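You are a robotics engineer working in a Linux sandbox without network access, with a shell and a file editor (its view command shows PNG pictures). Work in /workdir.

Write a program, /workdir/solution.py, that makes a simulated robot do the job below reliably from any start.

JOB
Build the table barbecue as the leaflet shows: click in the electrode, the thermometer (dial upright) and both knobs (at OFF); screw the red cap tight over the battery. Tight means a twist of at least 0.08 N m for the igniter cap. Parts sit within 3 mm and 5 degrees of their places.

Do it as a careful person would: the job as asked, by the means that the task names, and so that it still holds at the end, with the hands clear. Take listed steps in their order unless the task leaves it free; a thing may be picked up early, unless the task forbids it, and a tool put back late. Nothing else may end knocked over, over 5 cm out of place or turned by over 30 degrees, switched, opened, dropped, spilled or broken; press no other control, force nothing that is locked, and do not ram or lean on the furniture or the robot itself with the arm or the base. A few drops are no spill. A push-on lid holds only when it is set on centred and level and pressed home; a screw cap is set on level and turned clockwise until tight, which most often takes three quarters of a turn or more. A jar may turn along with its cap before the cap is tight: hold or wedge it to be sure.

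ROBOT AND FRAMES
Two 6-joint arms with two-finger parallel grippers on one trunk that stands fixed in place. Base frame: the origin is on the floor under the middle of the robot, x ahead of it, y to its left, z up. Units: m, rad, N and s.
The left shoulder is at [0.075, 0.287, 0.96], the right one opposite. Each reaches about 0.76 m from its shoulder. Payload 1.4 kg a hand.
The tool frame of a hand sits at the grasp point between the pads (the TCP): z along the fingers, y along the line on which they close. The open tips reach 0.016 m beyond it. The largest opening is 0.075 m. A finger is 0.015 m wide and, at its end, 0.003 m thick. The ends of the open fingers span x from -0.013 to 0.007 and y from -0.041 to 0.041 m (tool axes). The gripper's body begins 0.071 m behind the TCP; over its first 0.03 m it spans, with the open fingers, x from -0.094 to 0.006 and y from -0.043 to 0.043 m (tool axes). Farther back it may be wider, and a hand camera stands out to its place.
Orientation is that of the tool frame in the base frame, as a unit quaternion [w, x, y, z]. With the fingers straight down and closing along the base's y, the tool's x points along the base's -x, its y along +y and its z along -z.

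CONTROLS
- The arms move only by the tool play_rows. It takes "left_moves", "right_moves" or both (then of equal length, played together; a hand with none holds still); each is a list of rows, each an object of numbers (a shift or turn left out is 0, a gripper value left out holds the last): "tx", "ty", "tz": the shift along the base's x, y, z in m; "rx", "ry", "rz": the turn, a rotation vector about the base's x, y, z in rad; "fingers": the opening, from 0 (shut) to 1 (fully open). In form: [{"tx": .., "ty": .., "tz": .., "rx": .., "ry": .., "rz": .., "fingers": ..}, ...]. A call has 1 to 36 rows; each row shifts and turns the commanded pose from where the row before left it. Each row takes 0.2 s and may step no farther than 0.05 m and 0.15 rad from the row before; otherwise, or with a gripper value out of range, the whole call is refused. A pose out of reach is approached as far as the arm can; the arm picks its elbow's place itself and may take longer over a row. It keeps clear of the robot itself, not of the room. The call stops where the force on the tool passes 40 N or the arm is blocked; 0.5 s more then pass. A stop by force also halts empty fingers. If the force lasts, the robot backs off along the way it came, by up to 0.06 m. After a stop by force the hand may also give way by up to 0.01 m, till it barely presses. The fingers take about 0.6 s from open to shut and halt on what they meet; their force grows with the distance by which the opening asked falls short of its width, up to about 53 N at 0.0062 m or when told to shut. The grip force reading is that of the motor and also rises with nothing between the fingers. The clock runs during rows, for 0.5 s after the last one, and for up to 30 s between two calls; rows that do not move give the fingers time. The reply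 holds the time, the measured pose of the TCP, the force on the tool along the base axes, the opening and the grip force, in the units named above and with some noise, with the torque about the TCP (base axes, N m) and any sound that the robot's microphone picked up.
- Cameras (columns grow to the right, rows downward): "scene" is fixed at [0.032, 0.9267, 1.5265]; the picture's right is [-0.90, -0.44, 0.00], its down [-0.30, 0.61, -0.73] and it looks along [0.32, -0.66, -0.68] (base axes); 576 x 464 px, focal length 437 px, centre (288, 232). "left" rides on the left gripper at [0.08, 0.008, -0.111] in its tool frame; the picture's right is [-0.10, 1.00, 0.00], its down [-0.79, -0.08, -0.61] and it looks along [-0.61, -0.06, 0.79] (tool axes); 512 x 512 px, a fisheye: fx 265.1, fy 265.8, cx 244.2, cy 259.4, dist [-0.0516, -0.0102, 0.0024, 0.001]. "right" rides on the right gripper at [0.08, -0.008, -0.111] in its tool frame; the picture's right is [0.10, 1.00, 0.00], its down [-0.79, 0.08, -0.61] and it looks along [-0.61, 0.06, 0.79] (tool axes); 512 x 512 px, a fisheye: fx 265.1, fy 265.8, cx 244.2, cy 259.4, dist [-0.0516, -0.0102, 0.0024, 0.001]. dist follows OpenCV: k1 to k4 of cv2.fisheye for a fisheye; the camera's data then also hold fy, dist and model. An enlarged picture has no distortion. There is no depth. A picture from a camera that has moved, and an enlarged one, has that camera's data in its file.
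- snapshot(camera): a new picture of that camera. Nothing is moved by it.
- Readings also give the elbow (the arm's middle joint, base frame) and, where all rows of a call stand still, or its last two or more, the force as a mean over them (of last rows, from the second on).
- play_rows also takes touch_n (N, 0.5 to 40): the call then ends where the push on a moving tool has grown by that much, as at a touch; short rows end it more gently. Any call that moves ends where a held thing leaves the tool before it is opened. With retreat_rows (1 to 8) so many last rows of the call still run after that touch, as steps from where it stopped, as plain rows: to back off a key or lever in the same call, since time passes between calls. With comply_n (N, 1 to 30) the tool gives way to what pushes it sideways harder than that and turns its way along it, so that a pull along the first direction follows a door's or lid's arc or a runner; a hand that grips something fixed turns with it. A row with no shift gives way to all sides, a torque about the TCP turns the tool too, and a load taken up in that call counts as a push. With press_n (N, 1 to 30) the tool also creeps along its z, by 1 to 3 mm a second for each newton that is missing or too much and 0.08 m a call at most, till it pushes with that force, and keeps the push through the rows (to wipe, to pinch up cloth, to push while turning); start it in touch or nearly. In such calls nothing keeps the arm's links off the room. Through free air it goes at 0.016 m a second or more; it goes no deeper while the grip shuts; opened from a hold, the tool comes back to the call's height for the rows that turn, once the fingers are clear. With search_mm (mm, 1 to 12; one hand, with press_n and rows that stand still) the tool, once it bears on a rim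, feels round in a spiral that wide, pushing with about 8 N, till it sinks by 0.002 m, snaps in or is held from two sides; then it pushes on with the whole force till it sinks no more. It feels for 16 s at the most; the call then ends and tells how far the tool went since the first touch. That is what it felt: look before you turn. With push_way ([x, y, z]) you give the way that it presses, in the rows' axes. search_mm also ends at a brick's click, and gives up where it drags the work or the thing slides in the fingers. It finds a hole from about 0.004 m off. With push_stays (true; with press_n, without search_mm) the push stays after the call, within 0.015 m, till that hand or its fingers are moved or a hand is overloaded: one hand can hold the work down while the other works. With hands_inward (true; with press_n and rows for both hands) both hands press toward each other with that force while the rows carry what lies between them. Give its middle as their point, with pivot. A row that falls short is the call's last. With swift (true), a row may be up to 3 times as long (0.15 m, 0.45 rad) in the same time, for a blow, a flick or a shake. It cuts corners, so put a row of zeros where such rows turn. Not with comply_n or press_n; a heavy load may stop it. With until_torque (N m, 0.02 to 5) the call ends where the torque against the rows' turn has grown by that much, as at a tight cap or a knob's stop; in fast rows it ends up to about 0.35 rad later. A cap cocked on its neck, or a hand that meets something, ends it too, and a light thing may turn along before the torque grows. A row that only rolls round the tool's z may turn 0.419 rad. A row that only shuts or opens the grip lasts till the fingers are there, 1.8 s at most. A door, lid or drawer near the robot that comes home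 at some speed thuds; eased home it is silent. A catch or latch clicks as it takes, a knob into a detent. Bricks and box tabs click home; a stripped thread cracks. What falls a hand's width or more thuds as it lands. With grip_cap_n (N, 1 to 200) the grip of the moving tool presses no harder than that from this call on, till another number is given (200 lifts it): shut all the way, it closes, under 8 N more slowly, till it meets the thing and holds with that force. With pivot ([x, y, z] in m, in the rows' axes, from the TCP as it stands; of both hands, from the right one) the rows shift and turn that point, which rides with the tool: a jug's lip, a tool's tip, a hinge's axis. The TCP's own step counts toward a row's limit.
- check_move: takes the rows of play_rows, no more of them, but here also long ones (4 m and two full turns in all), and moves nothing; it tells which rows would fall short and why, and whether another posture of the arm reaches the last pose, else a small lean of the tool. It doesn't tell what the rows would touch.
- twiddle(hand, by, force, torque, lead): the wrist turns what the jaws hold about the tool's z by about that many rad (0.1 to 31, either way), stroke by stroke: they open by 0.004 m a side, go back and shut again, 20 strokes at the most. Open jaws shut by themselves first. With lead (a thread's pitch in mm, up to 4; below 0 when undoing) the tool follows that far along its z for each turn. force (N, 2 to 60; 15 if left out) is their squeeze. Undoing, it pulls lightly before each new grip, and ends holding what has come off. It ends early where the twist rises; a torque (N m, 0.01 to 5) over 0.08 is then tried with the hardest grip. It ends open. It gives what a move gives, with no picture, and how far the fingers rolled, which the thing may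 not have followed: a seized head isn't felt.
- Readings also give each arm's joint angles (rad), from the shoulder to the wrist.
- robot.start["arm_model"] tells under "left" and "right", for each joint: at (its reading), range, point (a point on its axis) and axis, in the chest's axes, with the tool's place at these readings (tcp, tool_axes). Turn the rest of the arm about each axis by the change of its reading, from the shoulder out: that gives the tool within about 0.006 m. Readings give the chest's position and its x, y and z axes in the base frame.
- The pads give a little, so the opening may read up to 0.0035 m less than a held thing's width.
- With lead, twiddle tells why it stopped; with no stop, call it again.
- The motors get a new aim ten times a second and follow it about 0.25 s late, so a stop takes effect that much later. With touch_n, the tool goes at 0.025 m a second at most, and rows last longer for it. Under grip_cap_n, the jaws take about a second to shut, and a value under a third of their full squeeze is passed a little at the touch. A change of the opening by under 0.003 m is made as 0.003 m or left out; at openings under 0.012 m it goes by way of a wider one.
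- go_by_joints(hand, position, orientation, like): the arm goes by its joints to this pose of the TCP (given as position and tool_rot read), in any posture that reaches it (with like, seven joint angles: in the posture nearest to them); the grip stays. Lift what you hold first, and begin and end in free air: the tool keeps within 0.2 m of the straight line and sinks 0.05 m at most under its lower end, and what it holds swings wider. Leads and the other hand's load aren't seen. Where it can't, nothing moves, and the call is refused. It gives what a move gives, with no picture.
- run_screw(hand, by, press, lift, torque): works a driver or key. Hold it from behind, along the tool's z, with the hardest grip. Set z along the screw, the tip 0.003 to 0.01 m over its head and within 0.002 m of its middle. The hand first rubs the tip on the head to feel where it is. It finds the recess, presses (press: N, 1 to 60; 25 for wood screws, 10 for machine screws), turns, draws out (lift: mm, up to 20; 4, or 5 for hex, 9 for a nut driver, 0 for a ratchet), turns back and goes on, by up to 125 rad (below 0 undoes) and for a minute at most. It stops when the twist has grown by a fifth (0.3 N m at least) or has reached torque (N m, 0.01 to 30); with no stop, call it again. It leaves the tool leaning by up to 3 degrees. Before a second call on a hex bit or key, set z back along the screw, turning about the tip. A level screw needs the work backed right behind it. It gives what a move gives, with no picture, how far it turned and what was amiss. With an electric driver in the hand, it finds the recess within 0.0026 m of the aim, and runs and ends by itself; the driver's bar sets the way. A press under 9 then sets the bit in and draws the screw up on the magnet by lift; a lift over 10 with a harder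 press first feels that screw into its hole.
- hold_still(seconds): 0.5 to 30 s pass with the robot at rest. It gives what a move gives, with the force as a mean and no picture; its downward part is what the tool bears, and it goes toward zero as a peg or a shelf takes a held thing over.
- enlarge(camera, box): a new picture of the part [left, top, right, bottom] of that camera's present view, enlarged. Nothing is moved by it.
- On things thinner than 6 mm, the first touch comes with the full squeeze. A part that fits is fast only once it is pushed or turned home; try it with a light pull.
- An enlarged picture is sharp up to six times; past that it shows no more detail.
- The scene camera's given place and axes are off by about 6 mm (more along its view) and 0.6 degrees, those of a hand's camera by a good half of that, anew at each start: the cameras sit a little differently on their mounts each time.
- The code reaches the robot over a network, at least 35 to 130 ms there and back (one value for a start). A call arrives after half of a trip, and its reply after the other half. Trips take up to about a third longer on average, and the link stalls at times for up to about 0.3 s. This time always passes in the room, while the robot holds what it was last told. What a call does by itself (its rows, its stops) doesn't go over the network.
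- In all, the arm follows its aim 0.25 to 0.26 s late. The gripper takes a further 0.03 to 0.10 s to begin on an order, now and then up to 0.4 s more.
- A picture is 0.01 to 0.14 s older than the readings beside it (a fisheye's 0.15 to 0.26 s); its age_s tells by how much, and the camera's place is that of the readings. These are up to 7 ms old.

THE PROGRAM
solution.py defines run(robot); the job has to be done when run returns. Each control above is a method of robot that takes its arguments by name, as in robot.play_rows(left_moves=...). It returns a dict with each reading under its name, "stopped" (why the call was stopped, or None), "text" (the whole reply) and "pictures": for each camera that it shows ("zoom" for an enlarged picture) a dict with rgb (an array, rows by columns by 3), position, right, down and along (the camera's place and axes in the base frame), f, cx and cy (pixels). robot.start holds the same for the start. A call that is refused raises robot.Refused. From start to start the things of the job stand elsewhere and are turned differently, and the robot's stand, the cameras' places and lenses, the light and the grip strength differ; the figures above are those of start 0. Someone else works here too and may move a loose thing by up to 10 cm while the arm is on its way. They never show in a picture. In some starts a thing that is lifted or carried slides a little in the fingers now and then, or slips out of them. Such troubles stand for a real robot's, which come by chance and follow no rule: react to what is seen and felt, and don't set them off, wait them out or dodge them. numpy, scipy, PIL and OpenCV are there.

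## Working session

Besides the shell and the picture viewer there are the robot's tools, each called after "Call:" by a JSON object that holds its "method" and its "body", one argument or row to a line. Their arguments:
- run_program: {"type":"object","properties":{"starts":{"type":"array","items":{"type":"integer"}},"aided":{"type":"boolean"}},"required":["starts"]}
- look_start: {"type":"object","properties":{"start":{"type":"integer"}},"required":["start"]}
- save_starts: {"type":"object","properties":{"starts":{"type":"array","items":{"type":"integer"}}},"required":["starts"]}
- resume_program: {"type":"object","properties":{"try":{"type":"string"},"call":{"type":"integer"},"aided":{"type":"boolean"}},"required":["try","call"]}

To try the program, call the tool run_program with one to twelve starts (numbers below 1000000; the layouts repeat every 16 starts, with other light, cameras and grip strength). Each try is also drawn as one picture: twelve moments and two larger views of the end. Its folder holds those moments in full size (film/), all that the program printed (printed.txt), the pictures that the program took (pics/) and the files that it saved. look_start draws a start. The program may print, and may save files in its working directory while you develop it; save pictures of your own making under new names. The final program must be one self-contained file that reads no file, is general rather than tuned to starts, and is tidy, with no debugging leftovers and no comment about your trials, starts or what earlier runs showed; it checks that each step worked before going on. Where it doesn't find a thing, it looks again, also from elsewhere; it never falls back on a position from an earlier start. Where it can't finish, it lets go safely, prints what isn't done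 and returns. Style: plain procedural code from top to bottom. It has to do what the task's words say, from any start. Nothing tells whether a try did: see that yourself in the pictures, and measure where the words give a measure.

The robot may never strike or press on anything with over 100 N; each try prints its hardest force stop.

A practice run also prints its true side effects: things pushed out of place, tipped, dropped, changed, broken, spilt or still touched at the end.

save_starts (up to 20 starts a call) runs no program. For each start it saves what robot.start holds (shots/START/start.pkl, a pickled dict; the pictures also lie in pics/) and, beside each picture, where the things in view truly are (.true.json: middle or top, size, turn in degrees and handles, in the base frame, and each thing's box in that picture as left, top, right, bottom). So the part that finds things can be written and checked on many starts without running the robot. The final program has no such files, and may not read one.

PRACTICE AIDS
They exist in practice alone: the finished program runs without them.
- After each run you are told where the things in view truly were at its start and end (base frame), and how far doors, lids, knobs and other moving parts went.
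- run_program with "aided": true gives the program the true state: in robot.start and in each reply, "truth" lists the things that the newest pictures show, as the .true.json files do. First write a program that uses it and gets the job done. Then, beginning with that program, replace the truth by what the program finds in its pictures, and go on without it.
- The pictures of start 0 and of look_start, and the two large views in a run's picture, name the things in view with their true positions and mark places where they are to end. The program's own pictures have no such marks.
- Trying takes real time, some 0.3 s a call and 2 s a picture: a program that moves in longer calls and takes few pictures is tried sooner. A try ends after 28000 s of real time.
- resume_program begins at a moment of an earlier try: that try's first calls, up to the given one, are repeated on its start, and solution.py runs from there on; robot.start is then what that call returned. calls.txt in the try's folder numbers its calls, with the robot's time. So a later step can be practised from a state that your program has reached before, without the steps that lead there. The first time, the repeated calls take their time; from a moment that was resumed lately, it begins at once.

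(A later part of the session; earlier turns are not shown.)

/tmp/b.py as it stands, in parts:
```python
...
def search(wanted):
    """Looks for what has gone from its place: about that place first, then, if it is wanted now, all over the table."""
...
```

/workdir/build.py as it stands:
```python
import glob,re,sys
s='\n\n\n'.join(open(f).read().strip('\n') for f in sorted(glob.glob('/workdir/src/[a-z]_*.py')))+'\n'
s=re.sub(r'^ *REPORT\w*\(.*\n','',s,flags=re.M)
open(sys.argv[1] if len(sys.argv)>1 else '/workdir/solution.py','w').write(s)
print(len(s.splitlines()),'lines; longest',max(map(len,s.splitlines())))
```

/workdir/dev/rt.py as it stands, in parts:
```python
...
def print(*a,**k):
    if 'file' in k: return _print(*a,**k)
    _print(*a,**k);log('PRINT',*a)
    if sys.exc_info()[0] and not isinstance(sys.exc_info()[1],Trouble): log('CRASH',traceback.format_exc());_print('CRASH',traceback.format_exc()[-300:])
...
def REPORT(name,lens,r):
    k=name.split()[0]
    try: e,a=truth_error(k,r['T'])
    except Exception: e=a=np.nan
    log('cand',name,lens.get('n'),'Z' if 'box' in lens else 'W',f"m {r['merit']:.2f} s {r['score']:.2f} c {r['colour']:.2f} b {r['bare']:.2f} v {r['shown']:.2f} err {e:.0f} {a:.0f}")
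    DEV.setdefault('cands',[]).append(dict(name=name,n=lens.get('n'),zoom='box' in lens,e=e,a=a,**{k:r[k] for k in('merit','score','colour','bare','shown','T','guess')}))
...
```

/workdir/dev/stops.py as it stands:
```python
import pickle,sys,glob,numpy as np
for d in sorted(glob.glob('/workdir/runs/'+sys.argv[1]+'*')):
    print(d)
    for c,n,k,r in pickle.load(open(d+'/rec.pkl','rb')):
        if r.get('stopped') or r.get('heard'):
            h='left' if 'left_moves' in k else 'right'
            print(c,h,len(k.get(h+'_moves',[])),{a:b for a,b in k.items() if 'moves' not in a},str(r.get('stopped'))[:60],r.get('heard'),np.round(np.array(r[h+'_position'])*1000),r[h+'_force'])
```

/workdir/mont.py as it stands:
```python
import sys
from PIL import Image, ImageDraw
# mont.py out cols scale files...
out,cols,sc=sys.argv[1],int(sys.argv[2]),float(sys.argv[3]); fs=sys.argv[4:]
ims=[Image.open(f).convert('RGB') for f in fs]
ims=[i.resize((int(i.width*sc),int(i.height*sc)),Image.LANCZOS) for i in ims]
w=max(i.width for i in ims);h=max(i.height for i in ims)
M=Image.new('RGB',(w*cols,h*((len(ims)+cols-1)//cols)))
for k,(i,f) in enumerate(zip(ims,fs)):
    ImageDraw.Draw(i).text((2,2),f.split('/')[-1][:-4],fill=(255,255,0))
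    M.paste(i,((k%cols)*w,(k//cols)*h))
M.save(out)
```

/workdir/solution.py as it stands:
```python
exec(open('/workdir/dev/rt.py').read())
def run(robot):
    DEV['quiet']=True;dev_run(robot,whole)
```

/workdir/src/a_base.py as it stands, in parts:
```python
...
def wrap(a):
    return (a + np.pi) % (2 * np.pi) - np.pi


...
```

Call:
{"method": "run_program", "body": {
  "starts": [125,119,122,124,126,127],
  "aided": true
}}

```text
start 125: the program ran to its end; ended at 1996 s after 1340 calls; force stops 0; side effects: none; picture: runs/063_start125/film.png
truly, at the start (base frame, m): barbecue firebox middle [0.49, 0.167, 0.799], turned -90.0 degrees; foil grease cup middle [0.311, -0.108, 0.751], turned -37.0 degrees; burner tube middle [0.54, -0.252, 0.751], turned -90.0 degrees; burner tube middle [0.711, -0.311, 0.751], turned 110.0 degrees; flame tent middle [0.497, -0.035, 0.751], turned -95.0 degrees; flame tent middle [0.55, -0.112, 0.751], turned -94.0 degrees; flame tent middle [0.545, -0.194, 0.751], turned -91.0 degrees; half grate middle [0.356, 0.53, 0.747], turned -87.0 degrees; half grate middle [0.343, 0.384, 0.747], turned -91.0 degrees; igniter battery middle [0.439, -0.165, 0.765], turned -115.0 degrees; barbecue hood middle [0.616, 0.5, 0.793], turned 178.0 degrees; spark electrode middle [0.43, -0.123, 0.746], turned -59.0 degrees; burner knob middle [0.326, 0.017, 0.752], turned 100.0 degrees; burner knob middle [0.296, -0.206, 0.752], turned 113.0 degrees; igniter cap middle [0.562, -0.311, 0.752], turned -108.0 degrees; hood thermometer middle [0.356, -0.236, 0.752], turned 59.0 degrees
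truly, at the end (base frame, m): barbecue firebox middle [0.49, 0.167, 0.799], turned -90.0 degrees; barbecue hood middle [0.522, 0.168, 0.901], turned -90.0 degrees; burner knob middle [0.399, 0.248, 0.847], turned -90.0 degrees; burner knob middle [0.398, 0.088, 0.847], turned -91.0 degrees; igniter cap middle [0.399, 0.168, 0.847], turned -84.0 degrees; hood thermometer middle [0.484, 0.168, 0.912], turned -89.0 degrees; parts block middle [0.399, -0.268, 0.754], turned -85.0 degrees
electrode: it lies the other way round
tent: it is not where it was
The barbecue is built.

start 119: the program ran to its end; ended at 1708 s after 1250 calls; force stops 0; side effects: none; picture: runs/063_start119/film.png
truly, at the start (base frame, m): barbecue firebox middle [0.445, 0.206, 0.799], turned -89.0 degrees; foil grease cup middle [0.317, -0.004, 0.751], turned -88.0 degrees; burner tube middle [0.392, -0.276, 0.751], turned -84.0 degrees; burner tube middle [0.583, -0.235, 0.751], turned 96.0 degrees; flame tent middle [0.514, 0.015, 0.751], turned -95.0 degrees; flame tent middle [0.585, -0.057, 0.751], turned -90.0 degrees; flame tent middle [0.592, -0.162, 0.751], turned -95.0 degrees; half grate middle [0.353, 0.588, 0.747], turned -90.0 degrees; half grate middle [0.353, 0.433, 0.747], turned -90.0 degrees; igniter battery middle [0.472, -0.165, 0.765], turned 23.0 degrees; barbecue hood middle [0.541, 0.505, 0.793], turned -90.0 degrees; spark electrode middle [0.385, -0.082, 0.746], turned -178.0 degrees; burner knob middle [0.303, -0.074, 0.752], turned -49.0 degrees; burner knob middle [0.272, -0.136, 0.752], turned -1.0 degrees; igniter cap middle [0.465, -0.211, 0.752], turned -9.0 degrees; hood thermometer middle [0.324, -0.199, 0.758], turned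 179.0 degrees
truly, at the end (base frame, m): barbecue firebox middle [0.445, 0.206, 0.799], turned -89.0 degrees; barbecue hood middle [0.477, 0.207, 0.901], turned -89.0 degrees; burner knob middle [0.355, 0.125, 0.847], turned -89.0 degrees; burner knob middle [0.352, 0.285, 0.847], turned -89.0 degrees; igniter cap middle [0.354, 0.205, 0.847], turned -89.0 degrees; hood thermometer middle [0.439, 0.207, 0.912], turned -88.0 degrees; parts block middle [0.4, -0.182, 0.754], turned -90.0 degrees
The barbecue is built.

start 122: the program ran to its end; ended at 1663 s after 1147 calls; force stops 0; side effects: none; picture: runs/063_start122/film.png
truly, at the start (base frame, m): barbecue firebox middle [0.479, 0.215, 0.799], turned -87.0 degrees; foil grease cup middle [0.315, 0.011, 0.751], turned -106.0 degrees; burner tube middle [0.546, -0.207, 0.751], turned -93.0 degrees; burner tube middle [0.539, -0.261, 0.751], turned 84.0 degrees; flame tent middle [0.541, 0.031, 0.751], turned -92.0 degrees; flame tent middle [0.541, -0.069, 0.751], turned -91.0 degrees; flame tent middle [0.543, -0.146, 0.751], turned -92.0 degrees; half grate middle [0.35, 0.587, 0.747], turned -93.0 degrees; half grate middle [0.359, 0.438, 0.747], turned -90.0 degrees; igniter battery middle [0.327, 0.195, 0.765], turned 124.0 degrees; barbecue hood middle [0.545, 0.513, 0.793], turned -90.0 degrees; spark electrode middle [0.417, -0.001, 0.746], turned -117.0 degrees; burner knob middle [0.402, -0.094, 0.752], turned 166.0 degrees; burner knob middle [0.288, -0.145, 0.752], turned -2.0 degrees; igniter cap middle [0.322, -0.256, 0.752], turned -152.0 degrees; hood thermometer middle [0.405, -0.178, 0.764], turned -89.0 degrees
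truly, at the end (base frame, m): barbecue firebox middle [0.479, 0.215, 0.799], turned -87.0 degrees; barbecue hood middle [0.511, 0.217, 0.901], turned -87.0 degrees; burner knob middle [0.392, 0.13, 0.847], turned -88.0 degrees; burner knob middle [0.384, 0.29, 0.847], turned -88.0 degrees; igniter cap middle [0.388, 0.21, 0.847], turned 115.0 degrees; hood thermometer middle [0.473, 0.215, 0.912], turned -87.0 degrees; parts block middle [0.404, -0.202, 0.754], turned -88.0 degrees
tent: it is not where it was
The barbecue is built.

start 124: the program ran to its end; ended at 1638 s after 1140 calls; force stops 0; side effects: none; picture: runs/063_start124/film.png
truly, at the start (base frame, m): barbecue firebox middle [0.416, 0.261, 0.799], turned -95.0 degrees; foil grease cup middle [0.326, 0.051, 0.751], turned -98.0 degrees; burner tube middle [0.535, -0.154, 0.751], turned -97.0 degrees; burner tube middle [0.482, -0.213, 0.751], turned 86.0 degrees; flame tent middle [0.47, 0.067, 0.751], turned -86.0 degrees; flame tent middle [0.497, -0.021, 0.751], turned -88.0 degrees; flame tent middle [0.49, -0.089, 0.751], turned -90.0 degrees; half grate middle [0.286, 0.632, 0.747], turned -91.0 degrees; half grate middle [0.303, 0.483, 0.747], turned -90.0 degrees; igniter battery middle [0.689, -0.152, 0.765], turned 146.0 degrees; barbecue hood middle [0.495, 0.563, 0.793], turned -90.0 degrees; spark electrode middle [0.353, -0.019, 0.746], turned -79.0 degrees; burner knob middle [0.283, -0.062, 0.752], turned -57.0 degrees; burner knob middle [0.246, -0.144, 0.752], turned -138.0 degrees; igniter cap middle [0.253, 0.156, 0.752], turned 85.0 degrees; hood thermometer middle [0.338, -0.217, 0.758], turned -65.0 degrees
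truly, at the end (base frame, m): barbecue firebox middle [0.416, 0.261, 0.799], turned -95.0 degrees; barbecue hood middle [0.448, 0.259, 0.901], turned -95.0 degrees; burner knob middle [0.331, 0.348, 0.847], turned -94.0 degrees; burner knob middle [0.318, 0.188, 0.847], turned -94.0 degrees; igniter cap middle [0.325, 0.268, 0.847], turned -80.0 degrees; hood thermometer middle [0.41, 0.262, 0.912], turned -94.0 degrees; parts block middle [0.35, -0.132, 0.754], turned -90.0 degrees
The barbecue is built.

start 126: the program ran to its end; ended at 1724 s after 1214 calls; force stops 0; side effects: none; picture: runs/063_start126/film.png
truly, at the start (base frame, m): barbecue firebox middle [0.479, 0.258, 0.799], turned -178.0 degrees; foil grease cup middle [0.343, 0.068, 0.751], turned -82.0 degrees; burner tube middle [0.531, -0.15, 0.751], turned -84.0 degrees; burner tube middle [0.554, -0.199, 0.751], turned 91.0 degrees; flame tent middle [0.519, 0.084, 0.751], turned -94.0 degrees; flame tent middle [0.564, 0.001, 0.751], turned -100.0 degrees; flame tent middle [0.565, -0.078, 0.751], turned -89.0 degrees; half grate middle [0.35, 0.635, 0.747], turned -96.0 degrees; half grate middle [0.354, 0.468, 0.747], turned -87.0 degrees; igniter battery middle [0.328, -0.196, 0.765], turned -67.0 degrees; barbecue hood middle [0.548, 0.562, 0.793], turned -88.0 degrees; spark electrode middle [0.455, 0.023, 0.746], turned -8.0 degrees; burner knob middle [0.289, -0.021, 0.752], turned 12.0 degrees; burner knob middle [0.331, -0.111, 0.752], turned -150.0 degrees; igniter cap middle [0.282, -0.179, 0.752], turned 103.0 degrees; hood thermometer middle [0.411, -0.129, 0.764], turned -84.0 degrees
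truly, at the end (base frame, m): barbecue firebox middle [0.479, 0.258, 0.799], turned -178.0 degrees; barbecue hood middle [0.48, 0.227, 0.901], turned -178.0 degrees; burner knob middle [0.556, 0.352, 0.847], turned -178.0 degrees; burner knob middle [0.396, 0.346, 0.847], turned -178.0 degrees; igniter cap middle [0.476, 0.349, 0.847], turned -165.0 degrees; hood thermometer middle [0.479, 0.265, 0.912], turned -178.0 degrees; parts block middle [0.415, -0.157, 0.754], turned -85.0 degrees
The barbecue is built.

start 127: the program ran to its end; ended at 1802 s after 1203 calls; force stops 0; side effects: none; picture: runs/063_start127/film.png
truly, at the start (base frame, m): barbecue firebox middle [0.478, 0.209, 0.799], turned -90.0 degrees; foil grease cup middle [0.296, 0.124, 0.751], turned -1.0 degrees; burner tube middle [0.565, -0.236, 0.751], turned -70.0 degrees; burner tube middle [0.387, -0.04, 0.751], turned 3.0 degrees; flame tent middle [0.559, 0.013, 0.751], turned -94.0 degrees; flame tent middle [0.54, -0.063, 0.751], turned -90.0 degrees; flame tent middle [0.546, -0.139, 0.751], turned -88.0 degrees; half grate middle [0.344, 0.595, 0.747], turned -89.0 degrees; half grate middle [0.356, 0.425, 0.747], turned -90.0 degrees; igniter battery middle [0.439, -0.051, 0.765], turned 85.0 degrees; barbecue hood middle [0.551, 0.53, 0.793], turned -91.0 degrees; spark electrode middle [0.3, -0.053, 0.746], turned 179.0 degrees; burner knob middle [0.305, -0.002, 0.752], turned -15.0 degrees; burner knob middle [0.28, -0.125, 0.752], turned -17.0 degrees; igniter cap middle [0.293, -0.224, 0.752], turned -86.0 degrees; hood thermometer middle [0.348, -0.157, 0.758], turned 6.0 degrees
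truly, at the end (base frame, m): barbecue firebox middle [0.478, 0.209, 0.799], turned -90.0 degrees; barbecue hood middle [0.51, 0.209, 0.901], turned -90.0 degrees; burner knob middle [0.386, 0.288, 0.847], turned -90.0 degrees; burner knob middle [0.387, 0.128, 0.847], turned -90.0 degrees; igniter cap middle [0.386, 0.208, 0.847], turned -180.0 degrees; hood thermometer middle [0.472, 0.209, 0.912], turned -89.0 degrees; parts block middle [0.4, -0.182, 0.754], turned -90.0 degrees
cup: the fingers missed it
The barbecue is built.
```

```bash
cd /workdir; cp -r src bak/src_063; python dev/audit.py 063; python dev/stops.py 063_start125 | cut -c1-140; grep -E "marks thermometer" runs/063*/log.txt | awk -F: '{print $1,$2}' | sed 's/runs.063_//; s/.log.txt//' | awk '{a[$1]=$0} END{for(k in a)print a[k]}'; n=$(grep -n "PRINT" runs/063_start127/log.txt | head -1 | cut -d: -f1); sed -n "$((n-32)),$((n+3))p" runs/063_start127/log.txt | cut -c1-150
```

```text
63_start119 box moved 0; ele 1.4 cup 0.9 bur 1.1 bur 1.1 ten 0.7 ten 1.2 ten 2.0 gra 1.7 gra 1.6 kno 1.4 kno 1.2 bat 0.8 cap 0.8 hoo 1.6 the 1.2
63_start122 box moved 0; ele 1.3 cup 0.9 bur 1.2 bur 1.1 ten 1.7 ten 0.7 ten 0.9 gra 0.7 gra 0.9 kno 0.7 kno 1.0 bat 0.4 cap 0.4 hoo 1.6 the 1.0
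63_start124 box moved 0; ele 1.5 cup 1.6 bur 1.1 bur 2.0 ten 0.8 ten 1.7 ten 1.4 gra 1.9 gra 1.3 kno 2.0 kno 1.6 bat 1.3 cap 1.0 hoo 1.7 the 1.1
63_start125 box moved 0; ele 1.3 cup 1.2 bur 1.1 bur 1.1 ten 1.5 ten 1.1 ten 0.5 gra 0.7 gra 0.7 kno 1.2 kno 1.9 bat 1.1 cap 1.1 hoo 1.8 the 1.0
63_start126 box moved 0; ele 1.2 cup 1.3 bur 1.4 bur 1.2 ten 1.2 ten 0.3 ten 0.3 gra 0.9 gra 1.1 kno 0.9 kno 0.6 bat 0.5 cap 0.5 hoo 0.5 the 1.1
63_start127 box moved 0; ele 1.3 cup 0.8 bur 1.1 bur 1.8 ten 0.5 ten 0.5 ten 0.5 gra 1.6 gra 0.7 kno 1.9 kno 1.2 bat 1.1 cap 1.1 hoo 1.5 the 1.0
/workdir/runs/063_start125
199 left 15 {'press_n': 20, 'push_way': [0, 0, -1]} None snap [524. 220. 799.] [-2.9, 1.1, 20.4]
807 left 15 {'press_n': 20, 'push_way': [0, 0, -1]} None snap [396. 247. 857.] [2.4, 2.5, 19.8]
862 right 15 {'press_n': 20, 'push_way': [0, 0, -1]} None snap [401.  83. 857.] [-6.0, -0.8, 19.5]
1328 left 15 {'press_n': 20, 'push_way': [0, 0, -1]} None snap [482. 171. 930.] [-2.3, 1.0, 20.1]
start127 1196  1791   marks thermometer 1196 facing 0.77 peak 1.31 at 0
start119 1243  1698   marks thermometer 1243 facing 0.59 peak 1.12 at 0
start122 1141  1651   marks thermometer 1141 facing 0.56 peak 1.14 at 0
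start124 1134  1626   marks thermometer 1134 facing 0.57 peak 1.33 at 1
start125 1333  1985   marks thermometer 1333 facing 0.71 peak 1.15 at 0
start126 1208  1713   marks thermometer 1208 facing 0.69 peak 1.42 at -1
 131   237 MAKE_FAST electrode
 131   237  PRESS_HOME electrode
 133   243  LET_GO electrode
 137   250  see firebox 137 W True 0.62 850 0.1 0.3 -0.1 |0.0 -0.0 0.1
 137   250  see electrode 137 W True 0.68 60 -0.3 0.1 -0.0 |-0.1 0.1 0.0
 137   250  SEAT electrode believed -0.1 -0.3 0.0 |-0.1 -0.1 -0.0  true [ 0.  -0.5  1.2] tilt 0 yaw -175
 137   250  friction [1.1 3.  0.5 5.  4.2 3.2] [1.1 2.7 0.8 5.  4.2 4.5]
 137   250  SAVE put electrode real 305
 137   250 TAKE cup left cost 2.0
 137   250  TRAVEL left [277. 128. 793.] tilt 20
 141   257  see firebox 141 W True 0.81 159 0.9 -1.5 1.0 |-0.4 -0.1 0.1
 141   257  see cup 141 W True 0.75 248 0.1 -1.7 1.0 |-0.3 0.1 0.2
 142   257  see cup 142 Z True 0.74 255 -0.3 -0.1 0.3 |0.0 0.0 -0.1
 142   257  see knob 1 141 W True 0.78 121 -0.3 -0.0 -0.0 |-0.0 -0.0 -0.1
 143   258    > [ 1.8 -3.8  2. ] did [ 3.  -4.5  1.6] at [ 1.1 -0.5 -0.5] F [-1.5  0.9  0.4] 
 143   258  home_in 1 calls [-1.9  4.  -2.1] -> [ 1.1 -0.5 -0.5] rot [ 0.1 -0.1 -0.2]
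 145   260  see cup 145 Z False 0.41 284 -0.0 0.0 0.0 |0.0 -0.0 -0.0
 147   262  see firebox 147 W True 0.82 158 0.5 -0.8 0.5 |-0.2 -0.0 0.1
 147   262  see cup 147 W True 0.76 252 0.2 -1.2 0.5 |-0.2 0.0 0.1
 148   262  see cup 148 Z True 0.74 254 -0.2 -0.2 0.2 |0.0 0.0 -0.1
 148   262  see knob 1 147 W True 0.80 121 -0.1 -0.1 -0.1 |0.0 -0.0 -0.1
 148   262  home_in 0 calls [-1.1  0.3 -0.6] -> [-1.1  0.3 -0.6] rot [ 0.  -0.2 -0.3]
 150   265  see cup 150 Z False 0.37 257 0.0 0.0 0.0 |-0.0 -0.0 -0.0
 151   267    > [-2.4  0.3 -0.4] did [-2.5 -1.9 -0.5] at [ 0.3 -2.3 -0.1] F [ 1.5 -0.7 -0.9] 
 152   268    > [-0.2  1.8  0. ] did [-1.8  1.8  0.6] at [-1.5 -0.4  0.5] F [ 1.6 -1.  -0.9] 
 153   269    > [ 1.2  0.3 -0.4] did [ 0.9  1.2 -1.8] at [-0.7  0.7 -1.3] F [-1.2  0.6  1. ] 
 153   269  home_in 3 calls [ 2.8 -0.3  0.5] -> [-0.7  0.7 -1.3] rot [0.1 0.3 0.4]
 154   270    > [ 0.4 -0.4 -4. ] did [ 1.6 -1.5 -3.7] at [ 0.9 -0.8  7.1] F [-1.5  0.6  0.5] 
 155   272    > [-0.5  0.5 -4. ] did [-1.7  1.  -3.6] at [-0.8  0.2  3.5] F [-1.1  0.5  0.4] 
 156   273    > [ 0.5 -0.1 -4. ] w [-3.1  0.  -0. ] did [ 0.  -0.1 -4.1] at [-0.8  0.2 -0.6] F [-0.6  0.2  0.8] 
 156   273  lower 3 calls [-0.7  0.7 10.7] -> [-0.8  0.2 -0.6] rot [0.1 0.9 0.4]
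 157   278  TROUBLE take the fingers missed it
 157   278 PRINT cup: the fingers missed it
 157   278 RECOVER cup
 157   278  BACK_OFF left
 163   287  TRAVEL left [508. 194. 907.] tilt 6
```

```bash
cd /workdir; python - <<'EOF'
import pickle,numpy as np
np.set_printoptions(precision=1,suppress=True,linewidth=200)
for c,n,k,r in pickle.load(open('/workdir/runs/063_start127/rec.pkl','rb')):
    if 155<=c<=160 and n=='play_rows':
        print(c,{a:b for a,b in k.items() if 'moves' not in a},'|',np.array(r['left_position'])*1000,'F',r['left_force'],'g',r['left_finger_gap'],r['left_gripper_force'],r.get('heard'),r['stopped'])
EOF
sed -n "/RECOVER cup/,/SAVE took cup/p" runs/063_start127/log.txt | grep -v " > " | cut -c1-150; python mont.py v/a.png 4 0.7 runs/063_start127/ov/0142.png runs/063_start127/ov/0145.png runs/063_start127/ov/0150.png runs/063_start127/ov/0147.png
```

```text
155 {} | [294.4 125.4 768.9] F [-1.1, 1.3, 0.9] g 0.062 0.0 None None
156 {} | [294.4 125.9 764.7] F [-1.3, -0.5, 1.7] g 0.062 0.1 None None
157 {'grip_cap_n': 6} | [294.2 126.4 764.5] F [0.4, 0.0, 1.0] g 0.0028 7.4 None None
158 {'grip_cap_n': 200} | [294.1 126.2 764.5] F [-0.2, -0.3, -0.1] g 0.0108 0.0 None None
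159 {} | [295.1 125.5 785.9] F [0.8, -0.3, -1.7] g 0.0108 0.1 None None
160 {} | [295.  125.7 806.2] F [0.8, -0.5, -0.7] g 0.0108 0.0 None None
 157   278 RECOVER cup
 157   278  BACK_OFF left
 163   287  TRAVEL left [508. 194. 907.] tilt 6
 165   290  see firebox 165 W True 0.72 1064 -0.8 -0.5 -0.3 |-0.1 0.1 0.0
 165   290  see stand 165 W True 0.73 92 0.2 0.7 -0.6 |0.0 0.1 0.0
 165   290  stand now [  0.4 -11.3] missing 0
 165   290 TAKE cup left cost 2.1
 165   290  TRAVEL left [278. 139. 794.] tilt 10
 169   298  see firebox 169 W True 0.80 190 -0.2 -2.0 -0.5 |-0.3 0.1 0.0
 169   298  see cup 169 W True 0.53 250 17.1 -1.3 -0.3 |-0.2 0.0 1.3
 170   298  see cup 170 Z True 0.74 278 8.8 -0.5 -0.1 |0.2 -0.1 -0.6
 170   298  see knob 1 169 W True 0.79 124 -0.3 -0.8 1.0 |-0.2 0.1 -0.0
 170   298 TRAVEL right [280. 102. 926.] tilt 11
 170   298  TRAVEL left [220. 480. 970.] tilt 0
 175   313 see firebox 175 W True 0.67 601 2.1 0.3 2.3 |0.2 -0.2 -0.0
 175   313 see cup 175 W True 0.69 311 1.8 1.8 -0.1 |0.0 -0.0 -0.1
 175   313 see stand 175 W True 0.67 52 -0.0 -1.0 -0.1 |0.1 0.1 -0.2
 175   313 stand now [  0.4 -11.4] missing 0
 175   313 TAKE cup right cost 5.9
 175   313  TRAVEL right [321. 174. 795.] tilt 10
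 178   320  see firebox 178 W True 0.68 181 0.6 -0.0 4.2 |0.2 -0.6 -0.1
 178   320  see cup 178 W True 0.76 147 -1.2 0.3 1.1 |-0.0 0.0 -0.1
 179   320  see cup 179 Z True 0.67 144 -0.4 -0.2 0.5 |-0.1 -0.0 0.1
 179   320  see knob 1 178 W True 0.77 150 0.4 -0.2 0.1 |-0.0 -0.0 0.0
 180   322  home_in 1 calls [ 3.7 -1.4 -2.7] -> [-0.3  2.1 -1.2] rot [0.1 0.2 0.4]
 182   324  see cup 182 Z True 0.68 145 -1.1 0.2 0.1 |-0.1 -0.0 0.2
 185   327  home_in 3 calls [ 1.9 -2.5  0.6] -> [1.3 3.4 4.7] rot [ 0.8 -0.7  0.2]
 190   334  lower 5 calls [ 1.3  3.4 16.7] -> [ 0.4 -1.5 -1.5] rot [-0.5 -0.1  0.1]
 194   339  see cup 194 Z True 0.69 286 0.2 -0.4 1.1 |0.8 -1.6 -0.4
 194   339  held -0.9 0.4 -1.2 |0.7 0.9 0.5
 194   339  friction [1.4 2.9 1.4 5.  4.2 3.2] [1.2 3.1 0.5 5.  4.2 4.5]
 194   339  SAVE took cup real 354
```

View /workdir/v/a.png

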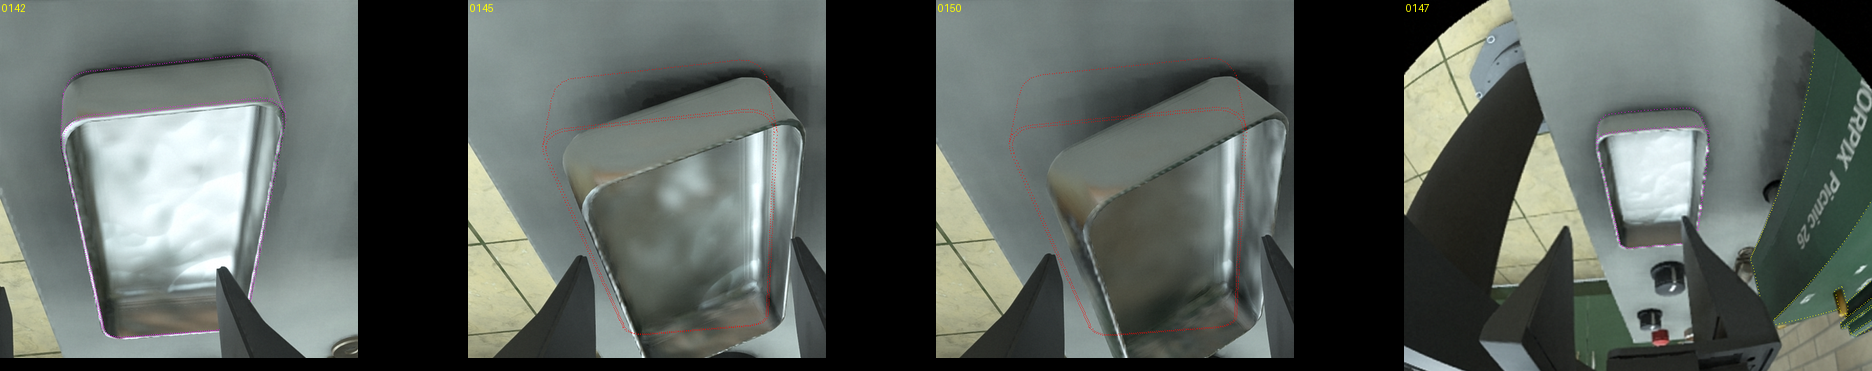

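```bash
cd /workdir
python build.py /tmp/b.py; python - <<'EOF'
import ast,re,collections
s=open('/tmp/b.py').read();t=ast.parse(s)
names=[n.name for n in t.body if isinstance(n,(ast.FunctionDef,ast.ClassDef))]
for n in t.body:
    if isinstance(n,ast.Assign):
        for a in n.targets: names+=[x.id for x in ast.walk(a) if isinstance(x,ast.Name)]
print('dups',[n for n,c in collections.Counter(names).items() if c>1])
print('unused',[n for n in names if len(re.findall(r'\b'+n+r'\b',s))<2])
for f in ast.walk(t):
    if isinstance(f,ast.FunctionDef):
        st={x.id for x in ast.walk(f) if isinstance(x,ast.Name) and isinstance(x.ctx,ast.Store)}|{a.arg for a in f.args.args}
        ld={x.id for x in ast.walk(f) if isinstance(x,ast.Name) and isinstance(x.ctx,ast.Load)}
        if st-ld-{'_'}: print(f.name,st-ld-{'_'})
print('long',sum(len(l)>132 for l in s.split('\n')),'blank3',s.count('\n\n\n\n'))
print([l for l in s.split('\n') if re.search(r'start \d|run \d|layout|trial|tried|debug|TODO|REPORT',l)])
EOF
head -30 /tmp/b.py; grep -n "#" /tmp/b.py | cut -c1-150
```

```text
3087 lines; longest 142
dups []
unused ['wrap', 'SAG']
look_at_seat {'seat'}
screw_tight {'step'}
long 1 blank3 0
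['    """Enters a thing on the table at a guessed pose, on trial, and fits it to the picture from T; the merit tells how', '    """Lowers the held part into its seat. Where it comes to rest on a rim, it is lifted and tried a little aside;', '        tried = shift(*away + aside * across + ahead * across[::-1] * (1, -1), 0) @ seat', '            line_up(name, tried, rule["gate"], 0.65 * MM, 2.5 * DEG)', '            if lower(hand, tool_for(name, host, tried, 0 if rule["drop"] or name == "cap" else -4 * MM), foot, leeway=leeway):', '    """After a mishap the grip that was tried is shunned, and the robot backs off and takes its bearings anew."""']
"""Builds the table barbecue with two soft arms, guided by the hand cameras."""
import functools
import itertools

import cv2
import numpy as np
from scipy.spatial import ConvexHull, cKDTree
from scipy.spatial.transform import Rotation

cv2.setNumThreads(1)
MM = 0.001
DEG = np.pi / 180
UP = np.array([0.0, 0.0, 1.0])

# ---------------------------------------------------------------- poses


def rot_x(a):
    c, s = np.cos(a), np.sin(a)
    return np.array([[1, 0, 0], [0, c, -s], [0, s, c]])


def rot_y(a):
    c, s = np.cos(a), np.sin(a)
    return np.array([[c, 0, s], [0, 1, 0], [-s, 0, c]])


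def rot_z(a):
    c, s = np.cos(a), np.sin(a)
    return np.array([[c, -s, 0], [s, c, 0], [0, 0, 1]])
15:# ---------------------------------------------------------------- poses
109:# ---------------------------------------------------------------- meshes (given in mm)
219:# ---------------------------------------------------------------- the hand's shape, in the tool's axes
221:# z, then the edges in x, then the inner and the outer face beyond half the opening
249:# ---------------------------------------------------------------- the things, each upright on z = 0
422:# where a thing can be pinched whichever way up it lies: the points, the axis of the jaws (None: across a round
423:# thing), the width and how far the fingertips pass the point
466:# ---------------------------------------------------------------- fitting meshes to pictures
664:# ---------------------------------------------------------------- the arms
754:# ---------------------------------------------------------------- what is believed: one Kalman filter over all frames
755:#
756:# Every node has a parent, a pose T in it and six places in the filter. An arm has eighteen: the zero error of each
757:# joint, the sag of three of them under the arm's weight, the present play in each, and the shift of its foot.
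983:# ---------------------------------------------------------------- moving an arm
1333:# ---------------------------------------------------------------- looking at things that are known
1516:# ---------------------------------------------------------------- finding things by their colours
1518:# how each paint differs from the table in lightness, two tints and busyness: the mean, then the spread
1535:# the tone in which the marks of a round thing stand out, and dots (mm) where it is higher (1) or lower (-1) than about them
1949:# ---------------------------------------------------------------- finding what has fallen or was moved
2080:# ---------------------------------------------------------------- choosing hands and grips
2420:# ---------------------------------------------------------------- taking and laying down
2651:# ---------------------------------------------------------------- putting in
2755:# ---------------------------------------------------------------- turning what stands in its seat
2856:# ---------------------------------------------------------------- the job
```

```bash
cd /workdir; cat build.py; grep -n "SAG\b\|def wrap" src/*.py; grep -n -B1 -A3 "def wrap" src/a_base.py; grep -n "look_at_seat" src/*.py dev/*.py | cut -c1-140; awk 'length>132{print FILENAME": "FNR": "$0}' src/*.py; grep -c "wrap(" dev/*.py | grep -v ":0"| tr '\n' ' '
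```

```text
import glob,re,sys
s='\n\n\n'.join(open(f).read().strip('\n') for f in sorted(glob.glob('/workdir/src/[a-z]_*.py')))+'\n'
s=re.sub(r'^ *REPORT\w*\(.*\n','',s,flags=re.M)
open(sys.argv[1] if len(sys.argv)>1 else '/workdir/solution.py','w').write(s)
print(len(s.splitlines()),'lines; longest',max(map(len,s.splitlines())))
src/a_base.py:92:def wrap(a):
src/e_arm.py:7:ZEROS, SAG, SLOP, FOOT = slice(0, 6), slice(6, 9), slice(9, 15), slice(15, 18)
91-
92:def wrap(a):
93-    return (a + np.pi) % (2 * np.pi) - np.pi
94-
95-
src/k_handle.py:237:def look_at_seat(name, seat, closely=True):
src/k_handle.py:252:        look_at_seat(name, seat, closely=turn == 0)
src/k_handle.py:284:    if look_at_seat(name, seat, False) is False and host == "firebox":
src/k_handle.py:297:        look_at_seat(name, seat)
src/k_handle.py:331:        look_at_seat(name, seat)
dev/rt.py:113:_las=look_at_seat
dev/rt.py:114:def look_at_seat(n,s,*a,**k): r=_las(n,s,*a,**k);tell(n,s);return r
src/c_models.py: 148:     return [dome, grommet, handle] + posts, [rough, block(0, -38, 12, 12, 63, 69, "steel"), block(0, 12.4, 60.5, 10, 90, 106, "wood")] + posts
dev/audit.py:1 dev/k0.py:1 dev/moves.py:1 dev/rt.py:2 
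```

```bash
cd /workdir; cat src/f_world.py
```

```text
# ---------------------------------------------------------------- what is believed: one Kalman filter over all frames
#
# Every node has a parent, a pose T in it and six places in the filter. An arm has eighteen: the zero error of each
# joint, the sag of three of them under the arm's weight, the present play in each, and the shift of its foot.

NODES = {}
BELIEF = {"cov": np.zeros((0, 0))}
ZERO_ERROR = np.array([0.5, 0.45, 0.6, 3.3, 1.7, 3.6]) * DEG
PLAY = np.array([0.07, 0.1, 0.12, 0.15, 0.15, 0.2]) * DEG
BACKLASH = np.array([0.07, 0.06, 0.01, 0.02, 0.03, 0.02]) * DEG
GIVE = np.array([0.25, 0.05, 0, 0.1, 0, 0]) * DEG


def new_places(sigmas):
    old = len(BELIEF["cov"])
    BELIEF["cov"] = np.pad(BELIEF["cov"], (0, len(sigmas)))
    BELIEF["cov"][old:, old:] = np.diag(np.square(sigmas))
    return np.arange(old, old + len(sigmas))


def doubt(across, height, tilt, turn):
    """The spread of a pose, from mm and degrees."""
    return np.diag([across * MM, across * MM, height * MM, tilt * DEG, tilt * DEG, turn * DEG])


def set_node(name, parent, T, spread, **facts):
    """Enters a node, or gives it a new pose that owes nothing to its past."""
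    node = NODES.setdefault(name, {})
    if "places" not in node:
        node["places"] = new_places(np.zeros(6))
    node.update(parent=parent, T=T, **facts)
    places = node["places"]
    BELIEF["cov"][places] = 0
    BELIEF["cov"][:, places] = 0
    loosen(name, spread)


def loosen(name, spread):
    places = NODES[name]["places"]
    BELIEF["cov"][np.ix_(places, places)] += spread @ spread.T


def note_pose(hand, read):
    """Enters the tool's pose as the motors tell it; what was learnt of the play in the joints fades as they move.

    A link trails its motor by the backlash, and gives a little to the torque on it."""
    arm = ARMS[hand]
    q = joints_for(hand, shift(*arm["errors"][FOOT]) @ read)
    if np.isnan(q).any():
        q = arm["encoders"]
    moved = abs(q - arm.get("q", q))
    kept = np.exp(-moved.max() / 0.25 - moved / 0.08)
    play = arm["places"][SLOP]
    arm["errors"][SLOP] *= kept
    BELIEF["cov"][play] *= kept[:, None]
    BELIEF["cov"][:, play] *= kept
    BELIEF["cov"][play, play] += PLAY ** 2 * (1 - kept ** 2)
    arm["flank"] = np.clip(arm["flank"] + (q - arm.get("q", q)) / (0.1 * DEG), -1, 1)
    arm["twists"] = np.r_[arm["force"], arm["torque"]] @ joint_motion(hand, q, read[:3, 3])
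    arm.update(q=q, lag=GIVE * arm["twists"] - BACKLASH * arm["flank"])


def note_readings(reply):
    for hand in HANDS:
        w, x, y, z = reply[hand + "_tool_rot"]
        ARMS[hand].update(read=pose(Rotation.from_quat([x, y, z, w]).as_matrix(), reply[hand + "_position"]),
                          encoders=np.delete(reply[hand + "_joint angles"], 2), gap=reply[hand + "_finger_gap"],
                          force=np.array(reply.get(hand + "_mean force", reply[hand + "_force"])),
                          torque=np.array(reply[hand + "_wrist_torque"]), squeeze=reply[hand + "_gripper_force"])
        note_pose(hand, ARMS[hand]["read"])


def joint_errors(hand, q):
    """True less read joint angles at this posture, and their dependence on the arm's places in the filter."""
    points, axes, T = arm_chain(hand, q)
    weights = np.array([points[2], points[3], carry(T, [-0.04, 0, -0.13])])
    levers = np.cross(weights[None] - points[1:4, None], -UP) @ axes[1]
    sag = (levers * np.triu(np.ones((3, 3)))) @ [12, 10, 10] - [5, 4, 0]
    share = np.hstack([np.eye(6), np.eye(6)[:, 1:4] * sag, np.eye(6), np.zeros((6, 3))])
    return share @ ARMS[hand]["errors"] + ARMS[hand]["lag"], share


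def true_joints(hand):
    return ARMS[hand]["q"] + joint_errors(hand, ARMS[hand]["q"])[0]


def lever(offset):
    """Carries a step over to a point that lies this far off."""
    L = np.eye(6)
    L[:3, 3:] = -skew(offset)
    return L


def both(R):
    return np.kron(np.eye(2), R)


def trace(name):
    """A node's pose in the base frame, and how it steps with each place of the filter."""
    J = np.zeros((6, len(BELIEF["cov"])))
    if name is None:
        return np.eye(4), J
    if name in ARMS:
        arm = ARMS[name]
        error, share = joint_errors(name, arm["q"])
        T = forward(name, arm["q"] + error)
        J[:, arm["places"]] = joint_motion(name, arm["q"] + error, T[:3, 3]) @ share
        J[:3, arm["places"][FOOT]] = np.eye(3)
        return T, J
    node = NODES[name]
    P, J = trace(node["parent"])
    T = P @ node["T"]
    J = lever(T[:3, 3] - P[:3, 3]) @ J
    J[:, node["places"]] += both(P[:3, :3])
    return T, J


def where(name):
    if name in NODES:
        return where(NODES[name]["parent"]) @ NODES[name]["T"]
    return np.eye(4) if name is None else forward(name, true_joints(name))


def relative(name, base):
    """The pose of a node in the base frame, and how it steps against another node."""
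    (T, J), (B, K) = trace(name), trace(base)
    return T, J - lever(T[:3, 3] - B[:3, 3]) @ K


def reparent(name, parent):
    node = NODES[name]
    T, H = relative(name, parent)
    back = inverse(where(parent))
    A = np.eye(len(BELIEF["cov"]))
    A[node["places"]] = both(back[:3, :3]) @ H
    BELIEF["cov"] = A @ BELIEF["cov"] @ A.T
    node.update(parent=parent, T=back @ T)


def root_of(cov):
    values, vectors = np.linalg.eigh(cov + np.eye(6) * 1e-12)
    return vectors * np.sqrt(np.maximum(values, 1e-12))


def apply_change(change):
    for node in NODES.values():
        node["T"] = nudge(node["T"], change[node["places"]])
    for arm in ARMS.values():
        arm["errors"] += change[arm["places"]]


def absorb(name, base, found, info, pull=np.zeros(6)):
    """Takes in that a node stands at the pose found, if base stands where it is believed to, with this information."""
    P, before = BELIEF["cov"], where(base)
    total = np.zeros(len(P))
    for _ in range(3):
        T, H = relative(name, base)
        moved = where(base) @ inverse(before)
        turn = both(moved[:3, :3])
        now = turn @ info @ turn.T
        gain = P @ H.T @ np.linalg.inv(np.eye(6) + now @ H @ P @ H.T)
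        change = gain @ (turn @ pull + now @ (step_to(T, moved @ found) + H @ total)) - total
        apply_change(change)
        total += change
    P = P - gain @ now @ H @ P
    BELIEF["cov"] = (P + P.T) / 2


def spread_against(name, base):
    H = relative(name, base)[1]
    return root_of(H @ BELIEF["cov"] @ H.T)


def take_fit(name, base, result, floor=doubt(0.2, 0.2, 0.15, 0.15)):
    """Absorbs a fit, but trusts it no further than the mesh is true."""
    damp = np.linalg.inv(np.eye(6) + result["info"] @ floor @ floor.T)
    absorb(name, base, result["T"], damp @ result["info"], damp @ result["pull"])


def camera_pose(lens):
    axes = np.array([lens["right"], lens["down"], lens["along"]]).T
    return pose(Rotation.from_matrix(axes).as_matrix(), lens["position"])


def begin_belief(start):
    """Straight ahead of its shoulder a tool stands about where it is read, however far the joints are off."""
    for arm in ARMS.values():
        arm["places"] = new_places(np.r_[ZERO_ERROR, [0.1 * DEG] * 3, PLAY, [2.5 * MM] * 3])
    note_readings(start)
    for hand, arm in ARMS.items():
        ahead = arm_base(hand) + (0.32, 0, -0.06)
        motion = joint_motion(hand, joints_for(hand, pose(pointing(0), ahead)), ahead)
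        A = np.eye(len(BELIEF["cov"]))
        A[np.ix_(arm["places"][FOOT], arm["places"][ZEROS])] = -motion[:3]
        BELIEF["cov"] = A @ BELIEF["cov"] @ A.T
        lens = start["pictures"][hand]
        arm.update(mount=inverse(arm["read"]) @ camera_pose(lens), lens=lens)
        set_node(hand + " camera", hand, arm["mount"], doubt(3.5, 3.5, 0.35, 0.35))
    set_node("table", None, shift(0, 0, 0.74), doubt(0, 5, 0, 0))


def things(*kinds):
    return [name for name, node in NODES.items() if "kind" in node and (not kinds or node["kind"] in kinds)]


def kind_of(name):
    return KINDS[NODES[name]["kind"]]


def is_long(name):
    return bool(kind_of(name)["shell"]["high"][1] > 0.03)


def holder_of(name):
    return NODES[name]["parent"] if NODES[name]["parent"] in HANDS else None


def load_of(hand):
    return next((name for name in things() if holder_of(name) == hand), None)


def middle_of(name, T=None):
    return carry(where(name) if T is None else T, (kind_of(name)["shell"]["low"] + kind_of(name)["shell"]["high"]) / 2)


def table_height():
    return NODES["table"]["T"][2, 3]
```

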